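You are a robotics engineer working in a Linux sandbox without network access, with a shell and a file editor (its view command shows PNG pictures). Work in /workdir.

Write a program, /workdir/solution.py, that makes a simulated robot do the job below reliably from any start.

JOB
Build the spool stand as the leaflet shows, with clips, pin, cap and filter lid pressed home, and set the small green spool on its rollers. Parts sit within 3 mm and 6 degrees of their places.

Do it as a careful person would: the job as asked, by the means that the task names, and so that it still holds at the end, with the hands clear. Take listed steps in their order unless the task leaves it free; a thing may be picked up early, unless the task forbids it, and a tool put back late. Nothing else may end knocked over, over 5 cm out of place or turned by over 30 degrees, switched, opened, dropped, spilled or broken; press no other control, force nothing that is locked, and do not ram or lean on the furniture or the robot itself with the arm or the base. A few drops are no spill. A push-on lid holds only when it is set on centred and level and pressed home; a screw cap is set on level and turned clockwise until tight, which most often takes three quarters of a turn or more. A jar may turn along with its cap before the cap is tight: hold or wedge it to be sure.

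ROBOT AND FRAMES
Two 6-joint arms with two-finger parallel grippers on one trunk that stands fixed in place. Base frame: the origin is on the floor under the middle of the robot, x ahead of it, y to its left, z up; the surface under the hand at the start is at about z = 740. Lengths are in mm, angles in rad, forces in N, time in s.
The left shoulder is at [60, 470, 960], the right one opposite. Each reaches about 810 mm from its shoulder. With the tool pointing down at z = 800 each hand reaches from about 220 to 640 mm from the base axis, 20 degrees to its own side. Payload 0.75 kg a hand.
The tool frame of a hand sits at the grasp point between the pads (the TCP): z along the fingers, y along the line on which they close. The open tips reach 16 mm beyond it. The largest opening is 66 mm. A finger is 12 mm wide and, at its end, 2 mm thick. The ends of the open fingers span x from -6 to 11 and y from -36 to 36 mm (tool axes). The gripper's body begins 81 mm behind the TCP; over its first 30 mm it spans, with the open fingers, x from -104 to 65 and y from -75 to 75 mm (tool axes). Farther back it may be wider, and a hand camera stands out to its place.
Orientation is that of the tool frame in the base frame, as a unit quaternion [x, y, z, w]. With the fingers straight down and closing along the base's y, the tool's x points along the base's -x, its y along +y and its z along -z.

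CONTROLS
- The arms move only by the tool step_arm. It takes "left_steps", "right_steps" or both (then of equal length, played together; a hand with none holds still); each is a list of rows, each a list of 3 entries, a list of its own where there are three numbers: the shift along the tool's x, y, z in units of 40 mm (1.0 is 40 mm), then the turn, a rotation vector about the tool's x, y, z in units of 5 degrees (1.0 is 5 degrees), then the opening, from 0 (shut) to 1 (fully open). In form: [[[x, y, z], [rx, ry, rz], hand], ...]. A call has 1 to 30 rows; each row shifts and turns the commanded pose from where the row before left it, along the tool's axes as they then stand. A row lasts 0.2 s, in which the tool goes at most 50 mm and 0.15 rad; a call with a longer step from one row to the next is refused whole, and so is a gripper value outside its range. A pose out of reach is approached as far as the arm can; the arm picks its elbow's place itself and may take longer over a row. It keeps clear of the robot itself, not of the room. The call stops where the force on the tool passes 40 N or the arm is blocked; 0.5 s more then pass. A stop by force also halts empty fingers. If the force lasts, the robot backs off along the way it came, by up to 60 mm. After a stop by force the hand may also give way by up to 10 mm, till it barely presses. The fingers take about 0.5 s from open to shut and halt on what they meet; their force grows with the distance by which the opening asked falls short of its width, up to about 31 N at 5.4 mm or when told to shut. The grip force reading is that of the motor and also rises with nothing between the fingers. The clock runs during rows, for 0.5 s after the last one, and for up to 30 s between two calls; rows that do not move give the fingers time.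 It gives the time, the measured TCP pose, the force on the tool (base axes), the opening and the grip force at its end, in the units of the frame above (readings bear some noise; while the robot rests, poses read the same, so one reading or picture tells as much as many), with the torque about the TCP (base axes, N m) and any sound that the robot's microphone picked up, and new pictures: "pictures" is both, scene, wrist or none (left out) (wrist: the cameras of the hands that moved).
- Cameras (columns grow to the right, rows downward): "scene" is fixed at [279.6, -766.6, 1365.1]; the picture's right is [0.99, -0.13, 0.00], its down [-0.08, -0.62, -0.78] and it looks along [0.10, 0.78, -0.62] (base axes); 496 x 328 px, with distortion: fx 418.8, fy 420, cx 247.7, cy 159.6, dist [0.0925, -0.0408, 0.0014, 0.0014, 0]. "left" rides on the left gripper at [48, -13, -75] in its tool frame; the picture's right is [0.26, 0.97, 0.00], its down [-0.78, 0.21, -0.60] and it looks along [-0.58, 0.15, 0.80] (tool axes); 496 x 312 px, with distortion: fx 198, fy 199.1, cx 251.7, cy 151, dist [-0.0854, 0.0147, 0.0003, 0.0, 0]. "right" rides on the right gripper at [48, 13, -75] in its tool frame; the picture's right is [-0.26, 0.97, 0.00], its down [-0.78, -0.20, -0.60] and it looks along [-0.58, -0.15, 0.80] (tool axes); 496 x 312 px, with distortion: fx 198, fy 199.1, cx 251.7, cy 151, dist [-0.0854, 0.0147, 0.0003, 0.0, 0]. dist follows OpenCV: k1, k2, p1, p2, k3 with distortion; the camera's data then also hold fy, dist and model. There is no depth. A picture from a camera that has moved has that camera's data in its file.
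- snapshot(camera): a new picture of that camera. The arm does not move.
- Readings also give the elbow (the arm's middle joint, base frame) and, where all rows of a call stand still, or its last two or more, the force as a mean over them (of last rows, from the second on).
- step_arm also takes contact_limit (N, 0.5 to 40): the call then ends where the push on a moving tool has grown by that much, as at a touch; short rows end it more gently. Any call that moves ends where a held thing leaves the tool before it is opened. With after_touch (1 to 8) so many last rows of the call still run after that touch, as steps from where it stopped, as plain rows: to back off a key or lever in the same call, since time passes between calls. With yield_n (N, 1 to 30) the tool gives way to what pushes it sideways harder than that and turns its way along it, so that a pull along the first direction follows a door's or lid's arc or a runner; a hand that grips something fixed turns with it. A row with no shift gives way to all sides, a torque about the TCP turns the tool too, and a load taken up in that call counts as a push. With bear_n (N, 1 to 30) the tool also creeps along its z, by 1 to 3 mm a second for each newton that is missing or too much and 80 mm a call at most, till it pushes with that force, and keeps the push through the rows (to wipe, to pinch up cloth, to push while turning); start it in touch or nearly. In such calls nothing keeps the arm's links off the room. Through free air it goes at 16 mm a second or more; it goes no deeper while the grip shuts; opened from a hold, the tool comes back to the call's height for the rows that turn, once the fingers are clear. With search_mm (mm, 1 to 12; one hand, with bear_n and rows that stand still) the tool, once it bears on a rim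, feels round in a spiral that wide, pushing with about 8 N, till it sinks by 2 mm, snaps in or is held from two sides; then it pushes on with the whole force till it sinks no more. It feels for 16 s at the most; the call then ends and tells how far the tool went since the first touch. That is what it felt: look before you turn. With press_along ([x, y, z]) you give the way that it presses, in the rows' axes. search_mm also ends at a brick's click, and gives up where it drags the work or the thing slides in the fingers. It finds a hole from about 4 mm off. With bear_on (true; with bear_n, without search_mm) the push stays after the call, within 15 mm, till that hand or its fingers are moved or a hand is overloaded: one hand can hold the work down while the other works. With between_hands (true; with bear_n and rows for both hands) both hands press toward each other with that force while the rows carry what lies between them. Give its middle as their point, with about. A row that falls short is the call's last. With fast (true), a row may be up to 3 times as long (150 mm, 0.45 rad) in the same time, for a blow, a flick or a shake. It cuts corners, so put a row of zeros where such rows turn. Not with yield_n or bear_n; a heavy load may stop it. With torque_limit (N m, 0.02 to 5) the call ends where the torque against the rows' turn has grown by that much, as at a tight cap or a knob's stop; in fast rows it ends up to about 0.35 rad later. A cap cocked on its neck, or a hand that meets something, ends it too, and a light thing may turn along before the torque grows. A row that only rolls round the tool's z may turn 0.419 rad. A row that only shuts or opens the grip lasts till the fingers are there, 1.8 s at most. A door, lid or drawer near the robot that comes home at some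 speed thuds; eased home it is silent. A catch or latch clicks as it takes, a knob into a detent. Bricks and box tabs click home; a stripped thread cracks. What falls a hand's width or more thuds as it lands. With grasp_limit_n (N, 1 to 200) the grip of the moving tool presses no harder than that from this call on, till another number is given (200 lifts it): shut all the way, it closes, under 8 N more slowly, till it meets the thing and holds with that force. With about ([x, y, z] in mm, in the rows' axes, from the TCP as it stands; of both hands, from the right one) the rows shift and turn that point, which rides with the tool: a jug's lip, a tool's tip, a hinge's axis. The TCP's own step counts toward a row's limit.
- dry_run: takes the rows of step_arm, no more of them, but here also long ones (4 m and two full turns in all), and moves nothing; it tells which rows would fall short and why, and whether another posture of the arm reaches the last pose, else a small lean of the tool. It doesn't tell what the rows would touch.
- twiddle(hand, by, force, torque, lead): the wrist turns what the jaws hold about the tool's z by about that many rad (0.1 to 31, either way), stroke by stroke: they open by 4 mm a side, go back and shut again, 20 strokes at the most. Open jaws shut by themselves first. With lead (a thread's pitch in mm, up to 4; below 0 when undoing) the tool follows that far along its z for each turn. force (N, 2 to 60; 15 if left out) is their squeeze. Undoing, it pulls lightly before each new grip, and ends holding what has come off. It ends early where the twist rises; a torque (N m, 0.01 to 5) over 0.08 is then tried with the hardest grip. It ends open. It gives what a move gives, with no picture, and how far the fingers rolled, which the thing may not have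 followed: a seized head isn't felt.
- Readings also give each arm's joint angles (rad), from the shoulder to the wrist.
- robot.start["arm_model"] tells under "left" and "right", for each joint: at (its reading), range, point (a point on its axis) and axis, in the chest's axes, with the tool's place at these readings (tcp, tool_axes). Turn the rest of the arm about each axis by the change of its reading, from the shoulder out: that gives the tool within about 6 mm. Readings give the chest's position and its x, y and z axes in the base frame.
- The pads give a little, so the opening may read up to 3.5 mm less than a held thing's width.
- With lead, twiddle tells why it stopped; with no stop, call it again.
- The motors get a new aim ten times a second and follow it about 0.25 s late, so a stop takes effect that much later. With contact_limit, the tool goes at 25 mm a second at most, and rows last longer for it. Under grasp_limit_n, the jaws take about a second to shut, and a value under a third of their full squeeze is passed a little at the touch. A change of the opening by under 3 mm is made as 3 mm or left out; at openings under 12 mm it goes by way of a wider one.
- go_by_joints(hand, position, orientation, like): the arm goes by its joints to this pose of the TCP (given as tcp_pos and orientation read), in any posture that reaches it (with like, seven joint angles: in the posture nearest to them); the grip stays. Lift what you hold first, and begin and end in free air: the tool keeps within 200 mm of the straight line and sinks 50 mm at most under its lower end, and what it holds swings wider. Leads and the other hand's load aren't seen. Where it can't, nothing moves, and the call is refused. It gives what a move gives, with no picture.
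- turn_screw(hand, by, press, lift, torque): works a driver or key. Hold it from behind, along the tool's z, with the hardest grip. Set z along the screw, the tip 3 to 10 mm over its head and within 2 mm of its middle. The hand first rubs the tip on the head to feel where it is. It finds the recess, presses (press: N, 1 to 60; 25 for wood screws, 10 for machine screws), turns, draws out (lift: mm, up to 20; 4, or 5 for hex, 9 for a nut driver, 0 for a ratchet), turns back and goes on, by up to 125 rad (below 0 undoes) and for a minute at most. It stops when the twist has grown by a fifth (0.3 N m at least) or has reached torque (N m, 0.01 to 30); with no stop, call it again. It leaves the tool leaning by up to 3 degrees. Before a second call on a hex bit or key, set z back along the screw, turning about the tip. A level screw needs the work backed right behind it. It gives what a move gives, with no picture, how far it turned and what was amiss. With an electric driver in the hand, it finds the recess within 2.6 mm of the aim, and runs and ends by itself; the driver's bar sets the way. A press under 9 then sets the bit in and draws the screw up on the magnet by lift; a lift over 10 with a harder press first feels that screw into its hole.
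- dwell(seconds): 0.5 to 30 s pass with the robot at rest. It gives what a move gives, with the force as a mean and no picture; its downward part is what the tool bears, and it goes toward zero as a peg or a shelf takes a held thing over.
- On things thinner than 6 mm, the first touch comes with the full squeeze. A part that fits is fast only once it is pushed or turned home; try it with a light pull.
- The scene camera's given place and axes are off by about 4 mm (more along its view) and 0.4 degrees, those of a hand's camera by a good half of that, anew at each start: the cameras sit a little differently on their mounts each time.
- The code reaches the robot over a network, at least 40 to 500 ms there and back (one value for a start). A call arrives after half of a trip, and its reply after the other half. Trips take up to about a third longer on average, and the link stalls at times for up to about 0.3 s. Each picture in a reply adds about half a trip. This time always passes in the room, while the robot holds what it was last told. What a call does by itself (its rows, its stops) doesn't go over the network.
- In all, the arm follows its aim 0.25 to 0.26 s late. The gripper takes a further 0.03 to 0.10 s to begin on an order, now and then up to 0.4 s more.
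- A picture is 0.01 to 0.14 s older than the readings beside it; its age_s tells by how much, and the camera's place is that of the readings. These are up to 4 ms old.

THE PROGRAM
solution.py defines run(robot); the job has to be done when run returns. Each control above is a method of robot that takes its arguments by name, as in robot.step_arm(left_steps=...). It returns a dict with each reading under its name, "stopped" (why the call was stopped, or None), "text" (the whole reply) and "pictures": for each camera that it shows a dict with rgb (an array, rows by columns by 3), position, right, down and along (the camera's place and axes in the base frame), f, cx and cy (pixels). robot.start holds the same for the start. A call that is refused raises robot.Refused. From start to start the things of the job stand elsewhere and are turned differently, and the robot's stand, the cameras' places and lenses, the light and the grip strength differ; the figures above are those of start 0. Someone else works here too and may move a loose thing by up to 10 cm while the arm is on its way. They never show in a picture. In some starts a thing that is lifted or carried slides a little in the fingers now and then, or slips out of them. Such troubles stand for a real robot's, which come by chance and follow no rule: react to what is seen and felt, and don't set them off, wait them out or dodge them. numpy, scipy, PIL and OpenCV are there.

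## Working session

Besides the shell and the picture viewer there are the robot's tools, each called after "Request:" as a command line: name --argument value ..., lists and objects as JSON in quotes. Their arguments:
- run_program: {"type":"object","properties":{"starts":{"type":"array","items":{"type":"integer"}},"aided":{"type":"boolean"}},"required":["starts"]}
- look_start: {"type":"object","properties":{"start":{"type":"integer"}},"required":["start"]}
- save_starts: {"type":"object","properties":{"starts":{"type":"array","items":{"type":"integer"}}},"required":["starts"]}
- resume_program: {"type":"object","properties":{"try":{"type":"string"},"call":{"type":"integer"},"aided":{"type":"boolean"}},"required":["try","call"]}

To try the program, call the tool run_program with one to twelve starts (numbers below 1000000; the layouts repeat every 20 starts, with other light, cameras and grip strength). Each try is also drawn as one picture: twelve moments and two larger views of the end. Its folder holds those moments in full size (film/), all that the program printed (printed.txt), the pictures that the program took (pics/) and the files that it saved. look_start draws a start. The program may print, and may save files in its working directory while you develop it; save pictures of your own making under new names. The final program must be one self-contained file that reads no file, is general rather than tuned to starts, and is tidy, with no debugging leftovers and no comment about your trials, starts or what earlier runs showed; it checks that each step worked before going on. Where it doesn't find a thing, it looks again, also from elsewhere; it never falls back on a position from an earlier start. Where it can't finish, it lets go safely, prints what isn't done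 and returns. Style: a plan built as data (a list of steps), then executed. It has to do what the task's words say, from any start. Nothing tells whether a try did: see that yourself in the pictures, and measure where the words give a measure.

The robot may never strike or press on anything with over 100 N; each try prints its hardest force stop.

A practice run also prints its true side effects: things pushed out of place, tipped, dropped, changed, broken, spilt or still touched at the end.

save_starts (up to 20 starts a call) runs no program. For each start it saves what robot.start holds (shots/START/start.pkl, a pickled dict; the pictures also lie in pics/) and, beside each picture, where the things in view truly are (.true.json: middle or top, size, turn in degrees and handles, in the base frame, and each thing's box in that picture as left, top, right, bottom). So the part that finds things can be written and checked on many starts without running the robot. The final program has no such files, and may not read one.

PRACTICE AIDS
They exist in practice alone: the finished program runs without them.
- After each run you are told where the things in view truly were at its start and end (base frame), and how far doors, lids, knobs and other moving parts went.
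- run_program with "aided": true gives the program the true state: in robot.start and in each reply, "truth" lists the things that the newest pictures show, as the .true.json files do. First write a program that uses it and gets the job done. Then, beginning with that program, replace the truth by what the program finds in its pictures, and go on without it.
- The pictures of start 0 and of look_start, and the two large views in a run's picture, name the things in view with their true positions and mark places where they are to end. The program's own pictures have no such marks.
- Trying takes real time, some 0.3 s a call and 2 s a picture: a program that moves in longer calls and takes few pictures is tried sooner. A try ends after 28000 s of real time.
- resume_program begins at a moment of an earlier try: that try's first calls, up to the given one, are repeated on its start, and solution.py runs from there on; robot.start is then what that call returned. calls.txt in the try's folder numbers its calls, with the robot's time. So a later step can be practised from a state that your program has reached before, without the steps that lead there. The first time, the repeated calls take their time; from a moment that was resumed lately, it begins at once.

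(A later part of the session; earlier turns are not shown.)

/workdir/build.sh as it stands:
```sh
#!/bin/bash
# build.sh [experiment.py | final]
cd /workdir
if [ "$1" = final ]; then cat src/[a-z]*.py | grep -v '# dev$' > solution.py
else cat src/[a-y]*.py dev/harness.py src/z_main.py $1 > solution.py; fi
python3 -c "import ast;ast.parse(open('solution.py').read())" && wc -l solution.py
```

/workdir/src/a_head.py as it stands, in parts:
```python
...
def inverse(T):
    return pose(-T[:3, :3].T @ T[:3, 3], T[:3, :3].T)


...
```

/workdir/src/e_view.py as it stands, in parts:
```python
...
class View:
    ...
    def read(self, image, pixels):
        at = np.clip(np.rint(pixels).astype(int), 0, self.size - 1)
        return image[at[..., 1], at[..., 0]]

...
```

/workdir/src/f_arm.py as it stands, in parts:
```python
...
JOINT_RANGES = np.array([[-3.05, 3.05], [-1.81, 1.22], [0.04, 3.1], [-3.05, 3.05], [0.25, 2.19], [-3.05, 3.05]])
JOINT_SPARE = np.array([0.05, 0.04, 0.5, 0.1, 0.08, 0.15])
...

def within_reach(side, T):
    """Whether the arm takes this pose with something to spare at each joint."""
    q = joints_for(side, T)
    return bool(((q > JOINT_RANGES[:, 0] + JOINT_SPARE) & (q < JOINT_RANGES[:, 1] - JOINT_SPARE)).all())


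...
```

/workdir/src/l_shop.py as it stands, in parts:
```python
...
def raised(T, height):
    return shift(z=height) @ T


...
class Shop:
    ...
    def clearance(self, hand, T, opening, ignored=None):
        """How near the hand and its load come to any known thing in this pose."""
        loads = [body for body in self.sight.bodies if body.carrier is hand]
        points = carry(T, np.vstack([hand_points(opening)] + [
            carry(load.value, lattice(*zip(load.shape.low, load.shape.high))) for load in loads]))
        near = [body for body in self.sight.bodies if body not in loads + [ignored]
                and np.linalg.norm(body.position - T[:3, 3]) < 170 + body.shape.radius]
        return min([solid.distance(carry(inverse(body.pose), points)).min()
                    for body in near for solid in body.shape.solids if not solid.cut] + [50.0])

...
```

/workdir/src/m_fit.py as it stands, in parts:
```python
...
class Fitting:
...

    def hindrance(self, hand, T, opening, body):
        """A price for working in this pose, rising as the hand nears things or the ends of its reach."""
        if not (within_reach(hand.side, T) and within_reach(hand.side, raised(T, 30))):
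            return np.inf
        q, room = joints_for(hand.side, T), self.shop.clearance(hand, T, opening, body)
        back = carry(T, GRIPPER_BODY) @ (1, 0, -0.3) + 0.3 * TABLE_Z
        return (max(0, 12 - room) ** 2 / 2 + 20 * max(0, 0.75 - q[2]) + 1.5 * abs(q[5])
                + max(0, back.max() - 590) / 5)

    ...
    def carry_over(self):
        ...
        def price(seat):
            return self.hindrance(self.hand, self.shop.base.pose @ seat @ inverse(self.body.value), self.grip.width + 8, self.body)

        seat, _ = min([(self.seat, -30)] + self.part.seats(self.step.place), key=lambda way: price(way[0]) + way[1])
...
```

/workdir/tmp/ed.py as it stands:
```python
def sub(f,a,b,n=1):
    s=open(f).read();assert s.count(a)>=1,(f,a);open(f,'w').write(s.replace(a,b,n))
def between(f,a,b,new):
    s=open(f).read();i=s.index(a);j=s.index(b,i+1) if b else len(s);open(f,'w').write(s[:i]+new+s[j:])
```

Request:
run_program --starts '[22,25,28,29,30,31]' --aided true

```text
start 22: the program ran to its end; ended at 571 s after 269 calls; force stops 0; side effects: none; picture: runs/028_start22/film.png
truly, at the start (base frame, mm): spool stand base middle [427.0, 53.0, 750.0], turned 108.0 degrees; side cheek middle [290.0, 416.0, 770.0], turned -85.0 degrees; spool roller middle [317.0, 329.0, 758.0], turned -85.0 degrees; side cheek middle [350.0, 421.0, 770.0], turned -85.0 degrees; spool roller middle [322.0, 274.0, 758.0], turned -85.0 degrees; filter pot middle [350.0, -186.0, 761.0], turned -94.0 degrees; filter wad middle [346.0, -256.0, 759.0], turned -94.0 degrees; guide pulley middle [420.0, -261.0, 751.0], turned -94.0 degrees; small green spool middle [439.0, 375.0, 814.0], turned -85.0 degrees; axle clip middle [275.0, -176.0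, 756.0], turned -94.0 degrees; axle clip middle [272.0, -231.0, 756.0], turned -94.0 degrees; axle clip middle [268.0, -286.0, 756.0], turned -94.0 degrees; axle clip middle [265.0, -341.0, 756.0], turned -94.0 degrees; filter lid middle [341.0, -331.0, 752.0], turned -94.0 degrees; pulley pin middle [425.0, -191.0, 764.0], turned -94.0 degrees; pin cap middle [416.0, -336.0, 751.0], turned -94.0 degrees
truly, at the end (base frame, mm): spool stand base middle [335.0, -5.0, 750.0], turned -14.0 degrees; side cheek middle [281.0, -27.0, 772.0], turned -14.0 degrees; spool roller middle [326.0, -3.0, 780.0], turned -14.0 degrees; side cheek middle [297.0, 39.0, 772.0], turned 166.0 degrees; spool roller middle [252.0, 15.0, 780.0], turned 166.0 degrees; filter pot middle [385.0, -17.0, 763.0], turned -88.0 degrees; filter wad middle [343.0, -262.0, 759.0], turned -95.0 degrees; guide pulley middle [419.0, -262.0, 751.0], turned -93.0 degrees; small green spool middle [439.0, 375.0, 814.0], turned -85.0 degrees; axle clip middle [244.0, -18.0, 798.0], turned 166.0 degrees; axle clip middle [260.0, 48.0, 798.0], turned 166.0 degrees; axle clip middle [318.0, -36.0, 798.0], turned 166.0 degrees; axle clip middle [334.0, 30.0, 798.0], turned 164.0 degrees; filter lid middle [340.0, -332.0, 752.0], turned -93.0 degrees; pulley pin middle [423.0, -192.0, 764.0], turned -93.0 degrees; pin cap middle [415.0, -337.0, 751.0], turned -93.0 degrees

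start 25: the program ran to its end; ended at 580 s after 256 calls; force stops 0; side effects: none; picture: runs/028_start25/film.png
truly, at the start (base frame, mm): spool stand base middle [409.0, 137.0, 750.0], turned -95.0 degrees; side cheek middle [311.0, 520.0, 770.0], turned -86.0 degrees; spool roller middle [337.0, 432.0, 758.0], turned -86.0 degrees; side cheek middle [371.0, 524.0, 770.0], turned -86.0 degrees; spool roller middle [341.0, 378.0, 758.0], turned -86.0 degrees; filter pot middle [420.0, -88.0, 761.0], turned -87.0 degrees; filter wad middle [424.0, -158.0, 759.0], turned -87.0 degrees; guide pulley middle [498.0, -154.0, 751.0], turned -87.0 degrees; small green spool middle [460.0, 476.0, 814.0], turned -86.0 degrees; axle clip middle [345.0, -87.0, 756.0], turned -87.0 degrees; axle clip middle [348.0, -142.0, 756.0], turned -87.0 degrees; axle clip middle [350.0, -197.0, 756.0], turned -87.0 degrees; axle clip middle [353.0, -252.0, 756.0], turned -87.0 degrees; filter lid middle [427.0, -233.0, 752.0], turned -87.0 degrees; pulley pin middle [495.0, -84.0, 764.0], turned -87.0 degrees; pin cap middle [502.0, -229.0, 751.0], turned -87.0 degrees
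truly, at the end (base frame, mm): spool stand base middle [375.0, 17.0, 750.0], turned -3.0 degrees; side cheek middle [326.0, -14.0, 772.0], turned 177.0 degrees; spool roller middle [366.0, 19.0, 780.0], turned -3.0 degrees; side cheek middle [330.0, 54.0, 772.0], turned 177.0 degrees; spool roller middle [290.0, 23.0, 780.0], turned 177.0 degrees; filter pot middle [427.0, 15.0, 763.0], turned 86.0 degrees; filter wad middle [421.0, -167.0, 759.0], turned -82.0 degrees; guide pulley middle [497.0, -155.0, 751.0], turned -87.0 degrees; small green spool middle [460.0, 477.0, 814.0], turned -86.0 degrees; axle clip middle [288.0, -12.0, 798.0], turned 176.0 degrees; axle clip middle [292.0, 56.0, 798.0], turned 176.0 degrees; axle clip middle [364.0, -16.0, 798.0], turned 177.0 degrees; axle clip middle [367.0, 52.0, 798.0], turned -4.0 degrees; filter lid middle [425.0, -234.0, 752.0], turned -87.0 degrees; pulley pin middle [492.0, -86.0, 764.0], turned -87.0 degrees; pin cap middle [501.0, -230.0, 751.0], turned -87.0 degrees

start 28: the program ran to its end; ended at 504 s after 242 calls; force stops 0; side effects: none; picture: runs/028_start28/film.png
truly, at the start (base frame, mm): spool stand base middle [447.0, 13.0, 750.0], turned 153.0 degrees; side cheek middle [361.0, 335.0, 770.0], turned -80.0 degrees; spool roller middle [396.0, 251.0, 758.0], turned -80.0 degrees; side cheek middle [420.0, 346.0, 770.0], turned -80.0 degrees; spool roller middle [406.0, 197.0, 758.0], turned -80.0 degrees; filter pot middle [433.0, -193.0, 761.0], turned -82.0 degrees; filter wad middle [442.0, -263.0, 759.0], turned -82.0 degrees; guide pulley middle [517.0, -253.0, 751.0], turned -82.0 degrees; small green spool middle [513.0, 309.0, 814.0], turned -80.0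 degrees; axle clip middle [358.0, -198.0, 756.0], turned -82.0 degrees; axle clip middle [365.0, -253.0, 756.0], turned -82.0 degrees; axle clip middle [373.0, -307.0, 756.0], turned -82.0 degrees; axle clip middle [380.0, -362.0, 756.0], turned -82.0 degrees; filter lid middle [452.0, -337.0, 752.0], turned -82.0 degrees; pulley pin middle [507.0, -183.0, 764.0], turned -82.0 degrees; pin cap middle [527.0, -327.0, 751.0], turned -82.0 degrees
truly, at the end (base frame, mm): spool stand base middle [411.0, -13.0, 750.0], turned -36.0 degrees; side cheek middle [352.0, -13.0, 772.0], turned -36.0 degrees; spool roller middle [403.0, -7.0, 780.0], turned -36.0 degrees; side cheek middle [392.0, 42.0, 772.0], turned 144.0 degrees; spool roller middle [342.0, 37.0, 780.0], turned 144.0 degrees; filter pot middle [452.0, -43.0, 763.0], turned -82.0 degrees; filter wad middle [442.0, -267.0, 759.0], turned -83.0 degrees; guide pulley middle [516.0, -254.0, 751.0], turned -82.0 degrees; small green spool middle [512.0, 309.0, 814.0], turned -80.0 degrees; axle clip middle [321.0, 9.0, 798.0], turned -36.0 degrees; axle clip middle [383.0, -35.0, 798.0], turned 143.0 degrees; axle clip middle [423.0, 20.0, 798.0], turned -35.0 degrees; filter lid middle [451.0, -338.0, 752.0], turned -82.0 degrees; pulley pin middle [506.0, -184.0, 764.0], turned -82.0 degrees; pin cap middle [526.0, -328.0, 751.0], turned -82.0 degrees; spool stand parts tray middle [454.0, 298.0, 746.0], turned -80.0 degrees

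start 29: the program ran to its end; ended at 547 s after 268 calls; force stops 0; side effects: none; picture: runs/028_start29/film.png
truly, at the start (base frame, mm): spool stand base middle [422.0, 25.0, 750.0], turned 23.0 degrees; side cheek middle [312.0, 371.0, 770.0], turned -88.0 degrees; spool roller middle [334.0, 282.0, 758.0], turned -88.0 degrees; side cheek middle [372.0, 372.0, 770.0], turned -88.0 degrees; spool roller middle [336.0, 227.0, 758.0], turned -88.0 degrees; filter pot middle [395.0, -166.0, 761.0], turned -92.0 degrees; filter wad middle [393.0, -236.0, 759.0], turned -92.0 degrees; guide pulley middle [468.0, -239.0, 751.0], turned -92.0 degrees; small green spool middle [458.0, 321.0, 814.0], turned -88.0 degrees; axle clip middle [320.0, -159.0, 756.0], turned -92.0 degrees; axle clip middle [318.0, -214.0, 756.0], turned -92.0 degrees; axle clip middle [317.0, -269.0, 756.0], turned -92.0 degrees; axle clip middle [315.0, -324.0, 756.0], turned -92.0 degrees; filter lid middle [390.0, -311.0, 752.0], turned -92.0 degrees; pulley pin middle [470.0, -169.0, 764.0], turned -92.0 degrees; pin cap middle [465.0, -314.0, 751.0], turned -92.0 degrees
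truly, at the end (base frame, mm): spool stand base middle [398.0, -23.0, 750.0], turned -13.0 degrees; side cheek middle [344.0, -45.0, 772.0], turned -13.0 degrees; spool roller middle [389.0, -20.0, 780.0], turned 167.0 degrees; side cheek middle [360.0, 21.0, 772.0], turned 167.0 degrees; spool roller middle [315.0, -4.0, 780.0], turned 166.0 degrees; filter pot middle [448.0, -35.0, 763.0], turned -88.0 degrees; filter wad middle [393.0, -244.0, 759.0], turned -92.0 degrees; guide pulley middle [465.0, -240.0, 751.0], turned -92.0 degrees; small green spool middle [458.0, 322.0, 814.0], turned -88.0 degrees; axle clip middle [307.0, -36.0, 798.0], turned 167.0 degrees; axle clip middle [323.0, 30.0, 798.0], turned 166.0 degrees; axle clip middle [381.0, -54.0, 798.0], turned 166.0 degrees; axle clip middle [397.0, 12.0, 798.0], turned 166.0 degrees; filter lid middle [387.0, -313.0, 752.0], turned -92.0 degrees; pulley pin middle [467.0, -171.0, 764.0], turned -92.0 degrees; spool stand parts tray middle [399.0, 319.0, 746.0], turned -89.0 degrees

start 30: the program ran to its end; ended at 550 s after 274 calls; force stops 0; side effects: none; picture: runs/028_start30/film.png
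truly, at the start (base frame, mm): spool stand base middle [416.0, 19.0, 750.0], turned 26.0 degrees; side cheek middle [348.0, 370.0, 770.0], turned -95.0 degrees; spool roller middle [359.0, 280.0, 758.0], turned -95.0 degrees; side cheek middle [407.0, 364.0, 770.0], turned -95.0 degrees; spool roller middle [354.0, 225.0, 758.0], turned -95.0 degrees; filter pot middle [394.0, -228.0, 761.0], turned -77.0 degrees; filter wad middle [410.0, -296.0, 759.0], turned -77.0 degrees; guide pulley middle [483.0, -279.0, 751.0], turned -77.0 degrees; small green spool middle [487.0, 303.0, 814.0], turned -95.0 degrees; axle clip middle [320.0, -240.0, 756.0], turned -77.0 degrees; axle clip middle [333.0, -294.0, 756.0], turned -77.0 degrees; axle clip middle [345.0, -347.0, 756.0], turned -77.0 degrees; axle clip middle [358.0, -401.0, 756.0], turned -77.0 degrees; filter lid middle [428.0, -369.0, 752.0], turned -77.0 degrees; pulley pin middle [467.0, -211.0, 764.0], turned -77.0 degrees; pin cap middle [501.0, -352.0, 751.0], turned -77.0 degrees
truly, at the end (base frame, mm): spool stand base middle [389.0, -25.0, 750.0], turned -25.0 degrees; side cheek middle [332.0, -36.0, 772.0], turned -25.0 degrees; spool roller middle [381.0, -21.0, 780.0], turned 156.0 degrees; side cheek middle [360.0, 26.0, 772.0], turned 155.0 degrees; spool roller middle [312.0, 11.0, 780.0], turned 155.0 degrees; filter pot middle [436.0, -47.0, 763.0], turned -46.0 degrees; filter wad middle [409.0, -295.0, 759.0], turned -81.0 degrees; guide pulley middle [483.0, -279.0, 751.0], turned -76.0 degrees; small green spool middle [487.0, 303.0, 814.0], turned -96.0 degrees; axle clip middle [297.0, -20.0, 798.0], turned 154.0 degrees; axle clip middle [326.0, 41.0, 798.0], turned 155.0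 degrees; axle clip middle [366.0, -52.0, 798.0], turned 155.0 degrees; axle clip middle [395.0, 10.0, 798.0], turned -26.0 degrees; filter lid middle [428.0, -369.0, 752.0], turned -76.0 degrees; pulley pin middle [467.0, -210.0, 764.0], turned -76.0 degrees; pin cap middle [501.0, -351.0, 751.0], turned -76.0 degrees

start 31: the program ran to its end; ended at 524 s after 282 calls; force stops 0; side effects: none; picture: runs/028_start31/film.png
truly, at the start (base frame, mm): spool stand base middle [473.0, 44.0, 750.0], turned -91.0 degrees; side cheek middle [366.0, 410.0, 770.0], turned -95.0 degrees; spool roller middle [379.0, 319.0, 758.0], turned -95.0 degrees; side cheek middle [426.0, 405.0, 770.0], turned -95.0 degrees; spool roller middle [374.0, 265.0, 758.0], turned -95.0 degrees; filter pot middle [446.0, -149.0, 761.0], turned -87.0 degrees; filter wad middle [450.0, -219.0, 759.0], turned -87.0 degrees; guide pulley middle [525.0, -215.0, 751.0], turned -87.0 degrees; small green spool middle [506.0, 345.0, 814.0], turned -95.0 degrees; axle clip middle [371.0, -148.0, 756.0], turned -87.0 degrees; axle clip middle [374.0, -203.0, 756.0], turned -87.0 degrees; axle clip middle [377.0, -258.0, 756.0], turned -87.0 degrees; axle clip middle [379.0, -313.0, 756.0], turned -87.0 degrees; filter lid middle [454.0, -294.0, 752.0], turned -87.0 degrees; pulley pin middle [521.0, -146.0, 764.0], turned -87.0 degrees; pin cap middle [529.0, -290.0, 751.0], turned -87.0 degrees
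truly, at the end (base frame, mm): spool stand base middle [425.0, 13.0, 750.0], turned -22.0 degrees; side cheek middle [369.0, 0.0, 772.0], turned -22.0 degrees; spool roller middle [417.0, 17.0, 780.0], turned -22.0 degrees; side cheek middle [394.0, 63.0, 772.0], turned 158.0 degrees; spool roller middle [347.0, 46.0, 780.0], turned 158.0 degrees; filter pot middle [473.0, -7.0, 763.0], turned -71.0 degrees; filter wad middle [454.0, -218.0, 759.0], turned -62.0 degrees; guide pulley middle [523.0, -216.0, 751.0], turned -87.0 degrees; small green spool middle [506.0, 345.0, 814.0], turned -94.0 degrees; axle clip middle [333.0, 14.0, 798.0], turned 157.0 degrees; axle clip middle [404.0, -15.0, 798.0], turned 156.0 degrees; axle clip middle [429.0, 48.0, 798.0], turned -21.0 degrees; axle clip middle [359.0, 77.0, 798.0], turned -22.0 degrees; filter lid middle [452.0, -295.0, 752.0], turned -87.0 degrees; pin cap middle [527.0, -291.0, 751.0], turned -87.0 degrees; spool stand parts tray middle [446.0, 348.0, 746.0], turned -94.0 degrees
```

```bash
cd /workdir; python3 tmp/sum.py 028
```

```text
## 028_start22
   16 things
   37:cheek(l3,0/0).ttt 52:cheek(l8,10/10).tt 68:roller(l2,0/0).ttt.<-0,0,-14>.<-0,0,-14>tttt 89:roller(l5,0/0).tttt 103:clip(r21,0/0).tppp 118:clip(r21,0/0).t.t.ttppppp 142:clip(r21,0/0).ttppp 159:clip(r22,0/0).t.t.t.tt.ttppppp 189:filter(r18,0/0).tt 202:wad(r64,0/0) 
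   !wad in the pot, attempt 1: the place cannot be reached with the part held like this
   213:wad(r64,0/0) 
   !wad in the pot, attempt 2: the place cannot be reached with the part held like this
   224:wad(r64,0/0) 
   !wad in the pot, attempt 3: the place cannot be reached with the part held like this
   235:wad(r64,0/0) 
   !wad in the pot, attempt 4: the place cannot be reached with the part held like this
   245:wad(r64,0/0) 
   !wad in the pot, attempt 5: the place cannot be reached with the part held like this
   256:wad(r64,0/0) 
   !wad in the pot, attempt 6: the place cannot be reached with the part held like this
   !Giving up: the place cannot be reached with the part held like this. Not done: wad in the pot, lid on the pot, pin in its hole, pulley on the pin, cap
  
## 028_start25
   17 things
   35:cheek(l4,0/0).t 49:cheek(l8,0/0).tt.tt 66:roller(l1,0/0).tttt 81:roller(l8,5/5).tttt 95:clip(r21,0/0).t.tpp 114:clip(r21,0/0).ttppp 129:clip(r21,0/0).t.tpppp 150:clip(r34,10/10).tppp 164:filter(r28,5/5).t.t.t.t.tt 191:wad(r69,10/10) 
   !wad in the pot, attempt 1: the place cannot be reached with the part held like this
   201:wad(r69,10/10) 
   !wad in the pot, attempt 2: the place cannot be reached with the part held like this
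   211:wad(r69,10/10) 
   !wad in the pot, attempt 3: the place cannot be reached with the part held like this
   222:wad(r69,10/10) 
   !wad in the pot, attempt 4: the place cannot be reached with the part held like this
   233:wad(r69,10/10) 
   !wad in the pot, attempt 5: the place cannot be reached with the part held like this
   244:wad(r69,10/10) 
   !wad in the pot, attempt 6: the place cannot be reached with the part held like this
   !Giving up: the place cannot be reached with the part held like this. Not done: wad in the pot, lid on the pot, pin in its hole, pulley on the pin, cap
  
## 028_start28
   16 things
   43:cheek(l2,0/0).ttt 59:cheek(l9,0/0).t 71:roller(l3,0/0).tttt 87:roller(l7,0/5).tttt 101:clip(r22,0/0).tppp 116:clip(r65,10/10*).ttpp 131:clip(r22,0/0).ttppp 147:clip(r66,10/10*).ttpppp 164:filter(r20,0/0).tt 178:wad(r66,0/0) 
   !wad in the pot, attempt 1: the place cannot be reached with the part held like this
   188:wad(r65,0/0) 
   !wad in the pot, attempt 2: the place cannot be reached with the part held like this
   200:wad(r65,0/0) 
   !wad in the pot, attempt 3: the place cannot be reached with the part held like this
   210:wad(r65,0/0) 
   !wad in the pot, attempt 4: the place cannot be reached with the part held like this
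   220:wad(r65,0/0) 
   !wad in the pot, attempt 5: the place cannot be reached with the part held like this
   230:wad(r65,0/0) 
   !wad in the pot, attempt 6: the place cannot be reached with the part held like this
   !Giving up: the place cannot be reached with the part held like this. Not done: wad in the pot, lid on the pot, pin in its hole, pulley on the pin, cap
  
## 028_start29
   16 things
   32:cheek(l6,5/5).tt 47:cheek(l8,10/10).t 59:roller(l2,0/0).tttt 76:roller(l8,0/5).tt.<-0,0,-9> 
   ! 86 reseat inf -> 51
  .<-0,0,-9>tttt 95:clip(r21,0/0).<-1,4,-1>ttpppp 112:clip(r21,0/0) 
   !clip over an axle, attempt 1: the part is not as it was
   113:clip(r21,0/0).ttttppppttpppp 138:clip(r21,0/0).ttppppppp 158:clip(r25,0/0) 
   !166 reseat inf -> 123
  .ttpppp 177:filter(r20,0/0).t.t.t.tt 198:wad(r66,0/0) 
   !wad in the pot, attempt 1: the place cannot be reached with the part held like this
   209:wad(r66,0/0) 
   !wad in the pot, attempt 2: the place cannot be reached with the part held like this
   222:wad(r66,0/0) 
   !wad in the pot, attempt 3: the place cannot be reached with the part held like this
   232:wad(r65,0/0) 
   !wad in the pot, attempt 4: the place cannot be reached with the part held like this
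   242:wad(r65,0/0) 
   !wad in the pot, attempt 5: the place cannot be reached with the part held like this
   253:wad(r65,0/0) 
   !wad in the pot, attempt 6: the place cannot be reached with the part held like this
   !Giving up: the place cannot be reached with the part held like this. Not done: wad in the pot, lid on the pot, pin in its hole, pulley on the pin, cap
  
## 028_start30
   16 things
   47:cheek(l3,0/0).ttt 63:cheek(l8,10/10).tt.tt 83:roller(l2,0/0).tttt.<-0,-2,-25>.<0,-2,-26>tttt 104:roller(l7,0/5).ttt.<-0,-0,-10> 
   !116 reseat inf -> 51
  .<-0,-0,-10>ttttt 126:clip(r22,0/0).tpppppp 146:clip(r22,0/0).ttpppp 162:clip(r22,0/0).tppp 179:clip(r24,0/0).tttpppp 196:filter(r18,0/0).tt 208:wad(r64,0/0) 
   !wad in the pot, attempt 1: the place cannot be reached with the part held like this
   218:wad(r64,0/0) 
   !wad in the pot, attempt 2: the place cannot be reached with the part held like this
   231:wad(r64,0/0) 
   !wad in the pot, attempt 3: the place cannot be reached with the part held like this
   241:wad(r64,0/0) 
   !wad in the pot, attempt 4: the place cannot be reached with the part held like this
   251:wad(r64,0/0) 
   !wad in the pot, attempt 5: the place cannot be reached with the part held like this
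   261:wad(r64,0/0) 
   !wad in the pot, attempt 6: the place cannot be reached with the part held like this
   !Giving up: the place cannot be reached with the part held like this. Not done: wad in the pot, lid on the pot, pin in its hole, pulley on the pin, cap
  
## 028_start31
   16 things
   53:cheek(l3,0/0).ttt 69:cheek(l8,10/10).ttt.tt.tt 95:roller(l2,0/0).tttt 109:roller(l6,0/0).tttt 126:clip(r21,0/0) 
   !clip over an axle, attempt 1: the part is not as it was
   128:clip(r22,0/0).t.tttttppp 151:clip(r71,15/15*).ttpp 166:clip(r22,0/0).ttppp 182:clip(r76,15/15*).tpppppppp 202:filter(r31,10/10).tt 214:wad(r72,10/10) 
   !wad in the pot, attempt 1: the place cannot be reached with the part held like this
   224:wad(r71,10/10) 
   !wad in the pot, attempt 2: the place cannot be reached with the part held like this
   235:wad(r72,10/10) 
   !wad in the pot, attempt 3: the place cannot be reached with the part held like this
   248:wad(r72,10/10) 
   !wad in the pot, attempt 4: the place cannot be reached with the part held like this
   258:wad(r72,10/10) 
   !wad in the pot, attempt 5: the place cannot be reached with the part held like this
   269:wad(r72,10/10) 
   !wad in the pot, attempt 6: the place cannot be reached with the part held like this
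   !Giving up: the place cannot be reached with the part held like this. Not done: wad in the pot, lid on the pot, pin in its hole, pulley on the pin, cap
  
```

```bash
cd /workdir && python3 - <<'E'
exec(open('tmp/ed.py').read())
sub('src/l_shop.py','''        loads = [body for body in self.sight.bodies if body.carrier is hand]''','''        loads = [body for body in self.sight.bodies if body.carrier is hand and body is not ignored]''')
sub('src/f_arm.py','''def within_reach(side, T):''','''def within_reach(side, T, spare=JOINT_SPARE):''')
sub('src/f_arm.py','''JOINT_RANGES[:, 0] + JOINT_SPARE) & (q < JOINT_RANGES[:, 1] - JOINT_SPARE))''','''JOINT_RANGES[:, 0] + spare) & (q < JOINT_RANGES[:, 1] - spare))''')
sub('src/m_fit.py','''    def hindrance(self, hand, T, opening, body):''','''    def hindrance(self, hand, T, opening, body, spare=JOINT_SPARE):''')
sub('src/m_fit.py','''within_reach(hand.side, T) and within_reach(hand.side, raised(T, 30))''','''within_reach(hand.side, T, spare) and within_reach(hand.side, raised(T, 30), spare)''')
sub('src/m_fit.py','''            return self.hindrance(self.hand, self.shop.base.pose @ seat @ inverse(self.body.value), self.grip.width + 8, self.body)
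''','''            T = self.shop.base.pose @ seat @ inverse(self.body.value)
            return self.hindrance(self.hand, T, self.grip.width + 8, self.body, 0.6 * JOINT_SPARE)
''')
E
./build.sh; awk '/^112 == clip/{f=1} f{print; n++} n>36{exit}' runs/028_start29/printed.txt | cut -c1-150;  awk '/^ 95 == clip/{f=1} f{print; n++} n>14{exit}' runs/028_start29/printed.txt | cut -c1-150; awk '/^164 == filter/{f=1} f{print; n++} n>26{exit}' runs/028_start25/printed.txt | cut -c1-150
```

```text
1999 solution.py
112 == clip over an axle right price 21 lean 0/0
113 found clip [ 321.4 -214.7  743.9] 0.92 0.93
113 hover True 0.00 [-1.0 -0.2 -0.2 | 0.0 0.1 93.6]
clip over an axle, attempt 1: the part is not as it was
113 == clip over an axle right price 21 lean 0/0
114 found clip [ 322.2 -215.6  744. ] 0.94 0.93
114 hover True 0.91 [0.8 -0.9 0.1 | -0.0 -0.1 -1.3]
115 around True 0.78 [-2.0 -1.0 -0.6 | -0.3 0.4 1.2]
117 shut 13.0 25.5 True 0.77 [-0.7 -1.1 0.2 | 0.4 -0.7 1.5]
119 seat 1.00 0.84 [4.2 -6.3 36.4 | -1.4 0.4 -0.3]
119 load 0.71 [1.0 0.1 -0.3 | 0.9 0.6 -0.5]
120 seat 1.00 0.87 [-0.9 4.9 20.5 | 0.6 -0.4 0.2]
121 try 8 [0.3 2.1 8.6 | 0.7 -0.4 0.0] [1.2 3.1 2.6] 
122 try 8 [0.8 2.3 5.7 | 0.7 -0.5 0.0] [-6.2 -9.1  1.1] 
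123 try 6 [0.8 2.2 5.6 | 0.7 -0.4 0.0] [ -5.4 -10.    1.9] 
124 try 6 [1.0 2.9 2.8 | 0.9 -0.5 -0.1] [1.5 1.6 4.4] 
125 press 2 [0.6 1.6 2.7 | 0.6 -0.4 0.0] [ -7.3 -13.1   4.2] 
126 press 8 [0.6 1.7 2.6 | 0.6 -0.4 0.0] [ -5.  -11.3   8.5] 
127 press 14 [0.4 2.3 2.5 | 0.8 -0.2 -0.2] [ 2.3  6.1 15.3] 
128 press 20 [0.5 1.9 2.2 | 0.7 -0.4 -0.1] [-0.6 -1.1 20.9] 
129 seat 1.00 0.96 [0.1 -1.0 5.5 | 0.2 -0.2 -0.0]
130 try 6 [0.1 0.5 6.4 | 0.8 -0.3 -0.0] [-1.6 -5.   2.6] 
131 try 6 [1.1 2.1 3.5 | 1.1 -0.7 0.1] [-2.  -3.8  2.8] 
132 press 2 [-0.3 0.1 0.6 | 0.4 -0.3 -0.3] [ -4.6 -10.7   2.1] 
133 press 8 [0.6 2.0 -0.0 | 0.9 -0.4 0.0] [ 4.2  9.7 10.7] 
134 press 14 [0.1 0.9 0.1 | 0.4 -0.3 -0.1] [-4.3 -5.2 12.9] 
135 press 20 [0.1 0.0 -0.7 | 0.3 -0.2 -0.1] [-5.  -7.9 18.3] heard: snap
138 left True 0.97 [0.2 -0.1 -0.7 | -0.3 1.1 -1.1] snapped
138 == clip over an axle right price 21 lean 0/0
139 found clip [ 321.1 -271.6  744. ] 0.87 0.92
139 hover True 0.85 [0.4 -0.2 0.0 | -0.0 -0.0 -0.3]
140 around True 0.82 [-0.8 0.8 -0.1 | -0.0 0.1 0.1]
142 shut 12.8 25.1 True 0.81 [-0.7 0.8 0.1 | 0.7 -0.9 0.4]
144 seat 1.00 1.00 [0.7 -2.8 40.4 | -0.1 0.2 0.2]
144 load 0.71 [-1.1 -0.1 -0.0 | 1.2 0.5 -0.1]
145 seat 0.99 0.95 [-0.4 1.9 17.4 | -0.4 0.2 -0.1]
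146 try 8 [-0.7 -1.5 5.5 | 0.0 0.0 -0.5] [2.1 2.  3.1] 
 95 == clip over an axle right price 21 lean 0/0
 97 found clip [ 324.9 -160.5  744. ] 0.89 0.94
 97 hover True 0.87 [-0.1 -0.1 0.0 | -0.0 -0.0 -0.4]
 98 around True 0.80 [0.5 -1.0 0.1 | 0.1 -0.0 0.5]
100 shut 12.8 24.9 True 0.90 [0.7 0.3 -0.2 | -0.4 0.3 -0.7]
102 seat 0.96 0.94 [3.5 -3.2 42.0 | -0.3 -0.2 0.3]
102 load 0.80 [-1.4 -0.5 4.2 | -0.4 -1.4 0.4]
103 seat 0.94 0.88 [-2.1 0.2 16.4 | -0.4 0.3 -0.1]
104 try 8 [1.6 2.7 7.7 | 0.2 -0.3 -0.1] [0.9 1.8 4.1] 
105 try 6 [2.0 2.3 4.2 | 0.1 -0.3 -0.1] [4.2 7.  8.3] 
106 press 2 [1.0 0.9 -1.0 | 0.0 -0.2 -0.1] [-0.2  0.3  6.1] 
107 press 8 [0.9 0.8 -1.1 | 0.0 -0.2 -0.1] [2.9 2.4 5.2] 
108 press 14 [0.4 -0.4 -1.3 | 0.1 -0.1 -0.2] [1.3 2.  8.3] 
109 press 20 [0.6 0.4 -2.1 | -0.1 0.1 -0.1] [-2.  -7.7 18.4] heard: snap
112 left True 0.95 [-0.3 -1.8 -1.1 | -4.3 1.2 -0.9] snapped
164 == filter pot in its hole right price 28 lean 5/5
165 hover True 0.96 [-2.6 -1.5 0.0 | 0.0 0.0 2.2]
166 around True 0.97 [1.5 1.2 -0.6 | 0.4 -0.3 -0.8]
171 shut 28.4 26.9 True 0.87 [-0.6 -0.5 -1.2 | 0.0 -0.3 -0.0]
173 seat 0.95 [-1.0 -3.8 46.4 | -0.2 0.5 -0.4]
173 load 0.79 [0.7 -0.0 1.0 | 0.6 0.2 -3.6]
174 seat 0.97 [-1.2 1.7 18.7 | -0.0 0.1 0.6]
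175 try 10 [2.1 1.8 14.1 | 0.1 -0.6 -0.1] [1.3 2.5 8.5] 
176 seat 0.97 [-3.3 -2.6 37.3 | -0.8 0.6 0.5]
176 load 0.81 [0.8 0.0 0.9 | 0.3 -0.0 -1.0]
177 seat 0.97 [0.8 3.5 25.9 | 0.7 -0.6 -0.0]
178 try 10 [1.0 2.8 14.5 | 0.6 -0.8 -0.0] [-7.5 -9.8  6.3] 
179 seat 0.96 [-1.9 -3.5 41.2 | -0.5 0.3 0.2]
179 load 0.80 [0.8 0.1 0.8 | 0.2 -0.0 -0.4]
180 seat 0.96 [0.6 0.7 21.0 | 0.2 -0.0 0.0]
181 try 10 [2.8 1.9 14.3 | 0.3 -0.8 -0.2] [-0.9 -2.   8.2] 
182 seat 0.97 [1.0 1.3 45.5 | -0.2 0.1 -0.2]
182 load 0.87 [0.9 0.1 0.8 | 0.1 0.1 -0.2]
183 seat 0.97 [0.9 3.2 24.9 | 0.4 -0.2 0.1]
184 try 10 [2.3 3.1 14.4 | 0.6 -0.9 -0.5] [ 8.5 10.4  9.4] 
185 seat 0.97 [-0.7 -0.8 44.6 | -0.4 -0.1 0.4]
185 load 0.81 [0.9 0.2 0.8 | 0.0 0.1 0.5]
186 seat 0.96 [-0.1 -2.5 23.9 | 0.3 -0.2 0.1]
187 try 10 [0.6 -0.4 8.3 | 0.4 -0.5 -0.7] [-11.  -16.6   1.8] 
188 try 2 [0.7 -0.3 1.1 | 0.2 -0.1 0.0] [ -9.9 -14.    4.6] 
191 left True 0.93 [0.8 0.3 2.3 | -0.0 0.1 0.0] 
191 == wad in the pot right price 69 lean 10/10
```

Request:
run_program --starts '[22,25,28,29,30,31]' --aided true

```text
start 22: the program ran to its end; ended at 800 s after 406 calls; force stops 0; side effects: none; picture: runs/029_start22/film.png
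truly, at the start (base frame, mm): spool stand base middle [427.0, 53.0, 750.0], turned 108.0 degrees; side cheek middle [290.0, 416.0, 770.0], turned -85.0 degrees; spool roller middle [317.0, 329.0, 758.0], turned -85.0 degrees; side cheek middle [350.0, 421.0, 770.0], turned -85.0 degrees; spool roller middle [322.0, 274.0, 758.0], turned -85.0 degrees; filter pot middle [350.0, -186.0, 761.0], turned -94.0 degrees; filter wad middle [346.0, -256.0, 759.0], turned -94.0 degrees; guide pulley middle [420.0, -261.0, 751.0], turned -94.0 degrees; small green spool middle [439.0, 375.0, 814.0], turned -85.0 degrees; axle clip middle [275.0, -176.0, 756.0], turned -94.0 degrees; axle clip middle [272.0, -231.0, 756.0], turned -94.0 degrees; axle clip middle [268.0, -286.0, 756.0], turned -94.0 degrees; axle clip middle [265.0, -341.0, 756.0], turned -94.0 degrees; filter lid middle [341.0, -331.0, 752.0], turned -94.0 degrees; pulley pin middle [425.0, -191.0, 764.0], turned -94.0 degrees; pin cap middle [416.0, -336.0, 751.0], turned -94.0 degrees
truly, at the end (base frame, mm): spool stand base middle [336.0, -11.0, 750.0], turned -15.0 degrees; side cheek middle [281.0, -32.0, 772.0], turned -15.0 degrees; spool roller middle [327.0, -9.0, 780.0], turned -15.0 degrees; filter pot middle [385.0, -24.0, 763.0], turned -94.0 degrees; guide pulley middle [433.0, -38.0, 767.0], turned -88.0 degrees; small green spool middle [290.0, 2.0, 851.0], turned -15.0 degrees; axle clip middle [245.0, -22.0, 798.0], turned 165.0 degrees; axle clip middle [318.0, -42.0, 798.0], turned 164.0 degrees; filter lid middle [385.0, -24.0, 782.0], turned -86.0 degrees; pin cap middle [432.0, -38.0, 783.0], turned -67.0 degrees; spool stand parts tray middle [378.0, 368.0, 746.0], turned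 -85.0 degrees; spool stand fittings tray middle [346.0, -265.0, 748.0], turned -93.0 degrees

start 25: the program ran to its end; ended at 617 s after 304 calls; force stops 2, the hardest at 40 N; side effects: none; picture: runs/029_start25/film.png
truly, at the start (base frame, mm): spool stand base middle [409.0, 137.0, 750.0], turned -95.0 degrees; side cheek middle [311.0, 520.0, 770.0], turned -86.0 degrees; spool roller middle [337.0, 432.0, 758.0], turned -86.0 degrees; side cheek middle [371.0, 524.0, 770.0], turned -86.0 degrees; spool roller middle [341.0, 378.0, 758.0], turned -86.0 degrees; filter pot middle [420.0, -88.0, 761.0], turned -87.0 degrees; filter wad middle [424.0, -158.0, 759.0], turned -87.0 degrees; guide pulley middle [498.0, -154.0, 751.0], turned -87.0 degrees; small green spool middle [460.0, 476.0, 814.0], turned -86.0 degrees; axle clip middle [345.0, -87.0, 756.0], turned -87.0 degrees; axle clip middle [348.0, -142.0, 756.0], turned -87.0 degrees; axle clip middle [350.0, -197.0, 756.0], turned -87.0 degrees; axle clip middle [353.0, -252.0, 756.0], turned -87.0 degrees; filter lid middle [427.0, -233.0, 752.0], turned -87.0 degrees; pulley pin middle [495.0, -84.0, 764.0], turned -87.0 degrees; pin cap middle [502.0, -229.0, 751.0], turned -87.0 degrees
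truly, at the end (base frame, mm): spool stand base middle [379.0, 29.0, 750.0], turned -13.0 degrees; side cheek middle [326.0, 6.0, 772.0], turned 167.0 degrees; side cheek middle [340.0, 72.0, 772.0], turned 167.0 degrees; spool roller middle [296.0, 47.0, 780.0], turned 168.0 degrees; filter pot middle [430.0, 18.0, 763.0], turned -84.0 degrees; guide pulley middle [478.0, 7.0, 767.0], turned -108.0 degrees; small green spool middle [333.0, 40.0, 851.0], turned -12.0 degrees; axle clip middle [289.0, 14.0, 798.0], turned 168.0 degrees; axle clip middle [363.0, -3.0, 798.0], turned 167.0 degrees; filter lid middle [430.0, 18.0, 782.0], turned -64.0 degrees; pin cap middle [478.0, 7.0, 783.0], turned -62.0 degrees; spool stand parts tray middle [400.0, 471.0, 746.0], turned -86.0 degrees; spool stand fittings tray middle [429.0, -174.0, 748.0], turned -88.0 degrees

start 28: the program ran to its end; ended at 605 s after 316 calls; force stops 0; side effects: none; picture: runs/029_start28/film.png
truly, at the start (base frame, mm): spool stand base middle [447.0, 13.0, 750.0], turned 153.0 degrees; side cheek middle [361.0, 335.0, 770.0], turned -80.0 degrees; spool roller middle [396.0, 251.0, 758.0], turned -80.0 degrees; side cheek middle [420.0, 346.0, 770.0], turned -80.0 degrees; spool roller middle [406.0, 197.0, 758.0], turned -80.0 degrees; filter pot middle [433.0, -193.0, 761.0], turned -82.0 degrees; filter wad middle [442.0, -263.0, 759.0], turned -82.0 degrees; guide pulley middle [517.0, -253.0, 751.0], turned -82.0 degrees; small green spool middle [513.0, 309.0, 814.0], turned -80.0 degrees; axle clip middle [358.0, -198.0, 756.0], turned -82.0 degrees; axle clip middle [365.0, -253.0, 756.0], turned -82.0 degrees; axle clip middle [373.0, -307.0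, 756.0], turned -82.0 degrees; axle clip middle [380.0, -362.0, 756.0], turned -82.0 degrees; filter lid middle [452.0, -337.0, 752.0], turned -82.0 degrees; pulley pin middle [507.0, -183.0, 764.0], turned -82.0 degrees; pin cap middle [527.0, -327.0, 751.0], turned -82.0 degrees
truly, at the end (base frame, mm): spool stand base middle [418.0, -18.0, 750.0], turned -31.0 degrees; side cheek middle [360.0, -23.0, 772.0], turned -31.0 degrees; spool roller middle [410.0, -14.0, 780.0], turned -31.0 degrees; filter pot middle [462.0, -44.0, 763.0], turned -67.0 degrees; guide pulley middle [504.0, -70.0, 767.0], turned -93.0 degrees; small green spool middle [378.0, 8.0, 851.0], turned -31.0 degrees; axle clip middle [327.0, -3.0, 798.0], turned -32.0 degrees; axle clip middle [392.0, -42.0, 798.0], turned 148.0 degrees; filter lid middle [462.0, -44.0, 782.0], turned -48.0 degrees; pin cap middle [504.0, -70.0, 783.0], turned -15.0 degrees; spool stand fittings tray middle [448.0, -272.0, 748.0], turned -82.0 degrees; spool stand parts tray middle [454.0, 298.0, 746.0], turned -80.0 degrees

start 29: the program ran to its end; ended at 1145 s after 669 calls; force stops 9, the hardest at 41 N; side effects: none; picture: runs/029_start29/film.png
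truly, at the start (base frame, mm): spool stand base middle [422.0, 25.0, 750.0], turned 23.0 degrees; side cheek middle [312.0, 371.0, 770.0], turned -88.0 degrees; spool roller middle [334.0, 282.0, 758.0], turned -88.0 degrees; side cheek middle [372.0, 372.0, 770.0], turned -88.0 degrees; spool roller middle [336.0, 227.0, 758.0], turned -88.0 degrees; filter pot middle [395.0, -166.0, 761.0], turned -92.0 degrees; filter wad middle [393.0, -236.0, 759.0], turned -92.0 degrees; guide pulley middle [468.0, -239.0, 751.0], turned -92.0 degrees; small green spool middle [458.0, 321.0, 814.0], turned -88.0 degrees; axle clip middle [320.0, -159.0, 756.0], turned -92.0 degrees; axle clip middle [318.0, -214.0, 756.0], turned -92.0 degrees; axle clip middle [317.0, -269.0, 756.0], turned -92.0 degrees; axle clip middle [315.0, -324.0, 756.0], turned -92.0 degrees; filter lid middle [390.0, -311.0, 752.0], turned -92.0 degrees; pulley pin middle [470.0, -169.0, 764.0], turned -92.0 degrees; pin cap middle [465.0, -314.0, 751.0], turned -92.0 degrees
truly, at the end (base frame, mm): spool stand base middle [396.0, -25.0, 750.0], turned -17.0 degrees; side cheek middle [341.0, -43.0, 772.0], turned -17.0 degrees; spool roller middle [387.0, -21.0, 780.0], turned -17.0 degrees; side cheek middle [361.0, 22.0, 772.0], turned 163.0 degrees; spool roller middle [315.0, 1.0, 780.0], turned 163.0 degrees; filter pot middle [445.0, -40.0, 763.0], turned -72.0 degrees; filter wad middle [446.0, -40.0, 771.0], turned -51.0 degrees; guide pulley middle [514.0, -224.0, 751.0], turned -92.0 degrees; small green spool middle [458.0, 322.0, 814.0], turned -88.0 degrees; axle clip middle [305.0, -32.0, 798.0], turned 161.0 degrees; axle clip middle [325.0, 33.0, 798.0], turned 162.0 degrees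; axle clip middle [377.0, -54.0, 798.0], turned 162.0 degrees; axle clip middle [397.0, 10.0, 798.0], turned -18.0 degrees; filter lid middle [445.0, -40.0, 782.0], turned -67.0 degrees; pulley pin middle [499.0, -161.0, 764.0], turned -96.0 degrees; spool stand parts tray middle [398.0, 318.0, 746.0], turned -88.0 degrees

start 30: the program ran to its end; ended at 560 s after 283 calls; force stops 0; side effects: none; picture: runs/029_start30/film.png
truly, at the start (base frame, mm): spool stand base middle [416.0, 19.0, 750.0], turned 26.0 degrees; side cheek middle [348.0, 370.0, 770.0], turned -95.0 degrees; spool roller middle [359.0, 280.0, 758.0], turned -95.0 degrees; side cheek middle [407.0, 364.0, 770.0], turned -95.0 degrees; spool roller middle [354.0, 225.0, 758.0], turned -95.0 degrees; filter pot middle [394.0, -228.0, 761.0], turned -77.0 degrees; filter wad middle [410.0, -296.0, 759.0], turned -77.0 degrees; guide pulley middle [483.0, -279.0, 751.0], turned -77.0 degrees; small green spool middle [487.0, 303.0, 814.0], turned -95.0 degrees; axle clip middle [320.0, -240.0, 756.0], turned -77.0 degrees; axle clip middle [333.0, -294.0, 756.0], turned -77.0 degrees; axle clip middle [345.0, -347.0, 756.0], turned -77.0 degrees; axle clip middle [358.0, -401.0, 756.0], turned -77.0 degrees; filter lid middle [428.0, -369.0, 752.0], turned -77.0 degrees; pulley pin middle [467.0, -211.0, 764.0], turned -77.0 degrees; pin cap middle [501.0, -352.0, 751.0], turned -77.0 degrees
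truly, at the end (base frame, mm): spool stand base middle [398.0, -14.0, 750.0], turned -20.0 degrees; side cheek middle [341.0, -30.0, 772.0], turned -20.0 degrees; spool roller middle [389.0, -12.0, 780.0], turned -20.0 degrees; side cheek middle [365.0, 34.0, 772.0], turned 160.0 degrees; spool roller middle [317.0, 15.0, 780.0], turned 160.0 degrees; filter pot middle [446.0, -32.0, 763.0], turned -72.0 degrees; guide pulley middle [492.0, -49.0, 767.0], turned -70.0 degrees; small green spool middle [353.0, 2.0, 852.0], turned -20.0 degrees; axle clip middle [306.0, -17.0, 798.0], turned 159.0 degrees; axle clip middle [329.0, 48.0, 798.0], turned 158.0 degrees; axle clip middle [377.0, -43.0, 798.0], turned 159.0 degrees; axle clip middle [401.0, 21.0, 798.0], turned 159.0 degrees; filter lid middle [446.0, -32.0, 782.0], turned -41.0 degrees; pin cap middle [492.0, -50.0, 784.0], turned -55.0 degrees; spool stand fittings tray middle [418.0, -303.0, 748.0], turned -77.0 degrees; spool stand parts tray middle [427.0, 308.0, 746.0], turned -96.0 degrees

start 31: the program ran to its end; ended at 560 s after 313 calls; force stops 0; side effects: none; picture: runs/029_start31/film.png
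truly, at the start (base frame, mm): spool stand base middle [473.0, 44.0, 750.0], turned -91.0 degrees; side cheek middle [366.0, 410.0, 770.0], turned -95.0 degrees; spool roller middle [379.0, 319.0, 758.0], turned -95.0 degrees; side cheek middle [426.0, 405.0, 770.0], turned -95.0 degrees; spool roller middle [374.0, 265.0, 758.0], turned -95.0 degrees; filter pot middle [446.0, -149.0, 761.0], turned -87.0 degrees; filter wad middle [450.0, -219.0, 759.0], turned -87.0 degrees; guide pulley middle [525.0, -215.0, 751.0], turned -87.0 degrees; small green spool middle [506.0, 345.0, 814.0], turned -95.0 degrees; axle clip middle [371.0, -148.0, 756.0], turned -87.0 degrees; axle clip middle [374.0, -203.0, 756.0], turned -87.0 degrees; axle clip middle [377.0, -258.0, 756.0], turned -87.0 degrees; axle clip middle [379.0, -313.0, 756.0], turned -87.0 degrees; filter lid middle [454.0, -294.0, 752.0], turned -87.0 degrees; pulley pin middle [521.0, -146.0, 764.0], turned -87.0 degrees; pin cap middle [529.0, -290.0, 751.0], turned -87.0 degrees
truly, at the end (base frame, mm): spool stand base middle [429.0, 13.0, 750.0], turned -22.0 degrees; side cheek middle [373.0, -1.0, 772.0], turned -22.0 degrees; spool roller middle [421.0, 15.0, 780.0], turned -22.0 degrees; spool roller middle [349.0, 44.0, 780.0], turned 158.0 degrees; filter pot middle [478.0, -6.0, 763.0], turned -46.0 degrees; guide pulley middle [523.0, -25.0, 767.0], turned -19.0 degrees; small green spool middle [386.0, 28.0, 852.0], turned -27.0 degrees; axle clip middle [337.0, 13.0, 798.0], turned 157.0 degrees; axle clip middle [408.0, -16.0, 798.0], turned 157.0 degrees; filter lid middle [478.0, -6.0, 782.0], turned -86.0 degrees; pin cap middle [522.0, -25.0, 783.0], turned -69.0 degrees;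 spool stand parts tray middle [446.0, 348.0, 746.0], turned -95.0 degrees; spool stand fittings tray middle [460.0, -226.0, 748.0], turned -88.0 degrees
```

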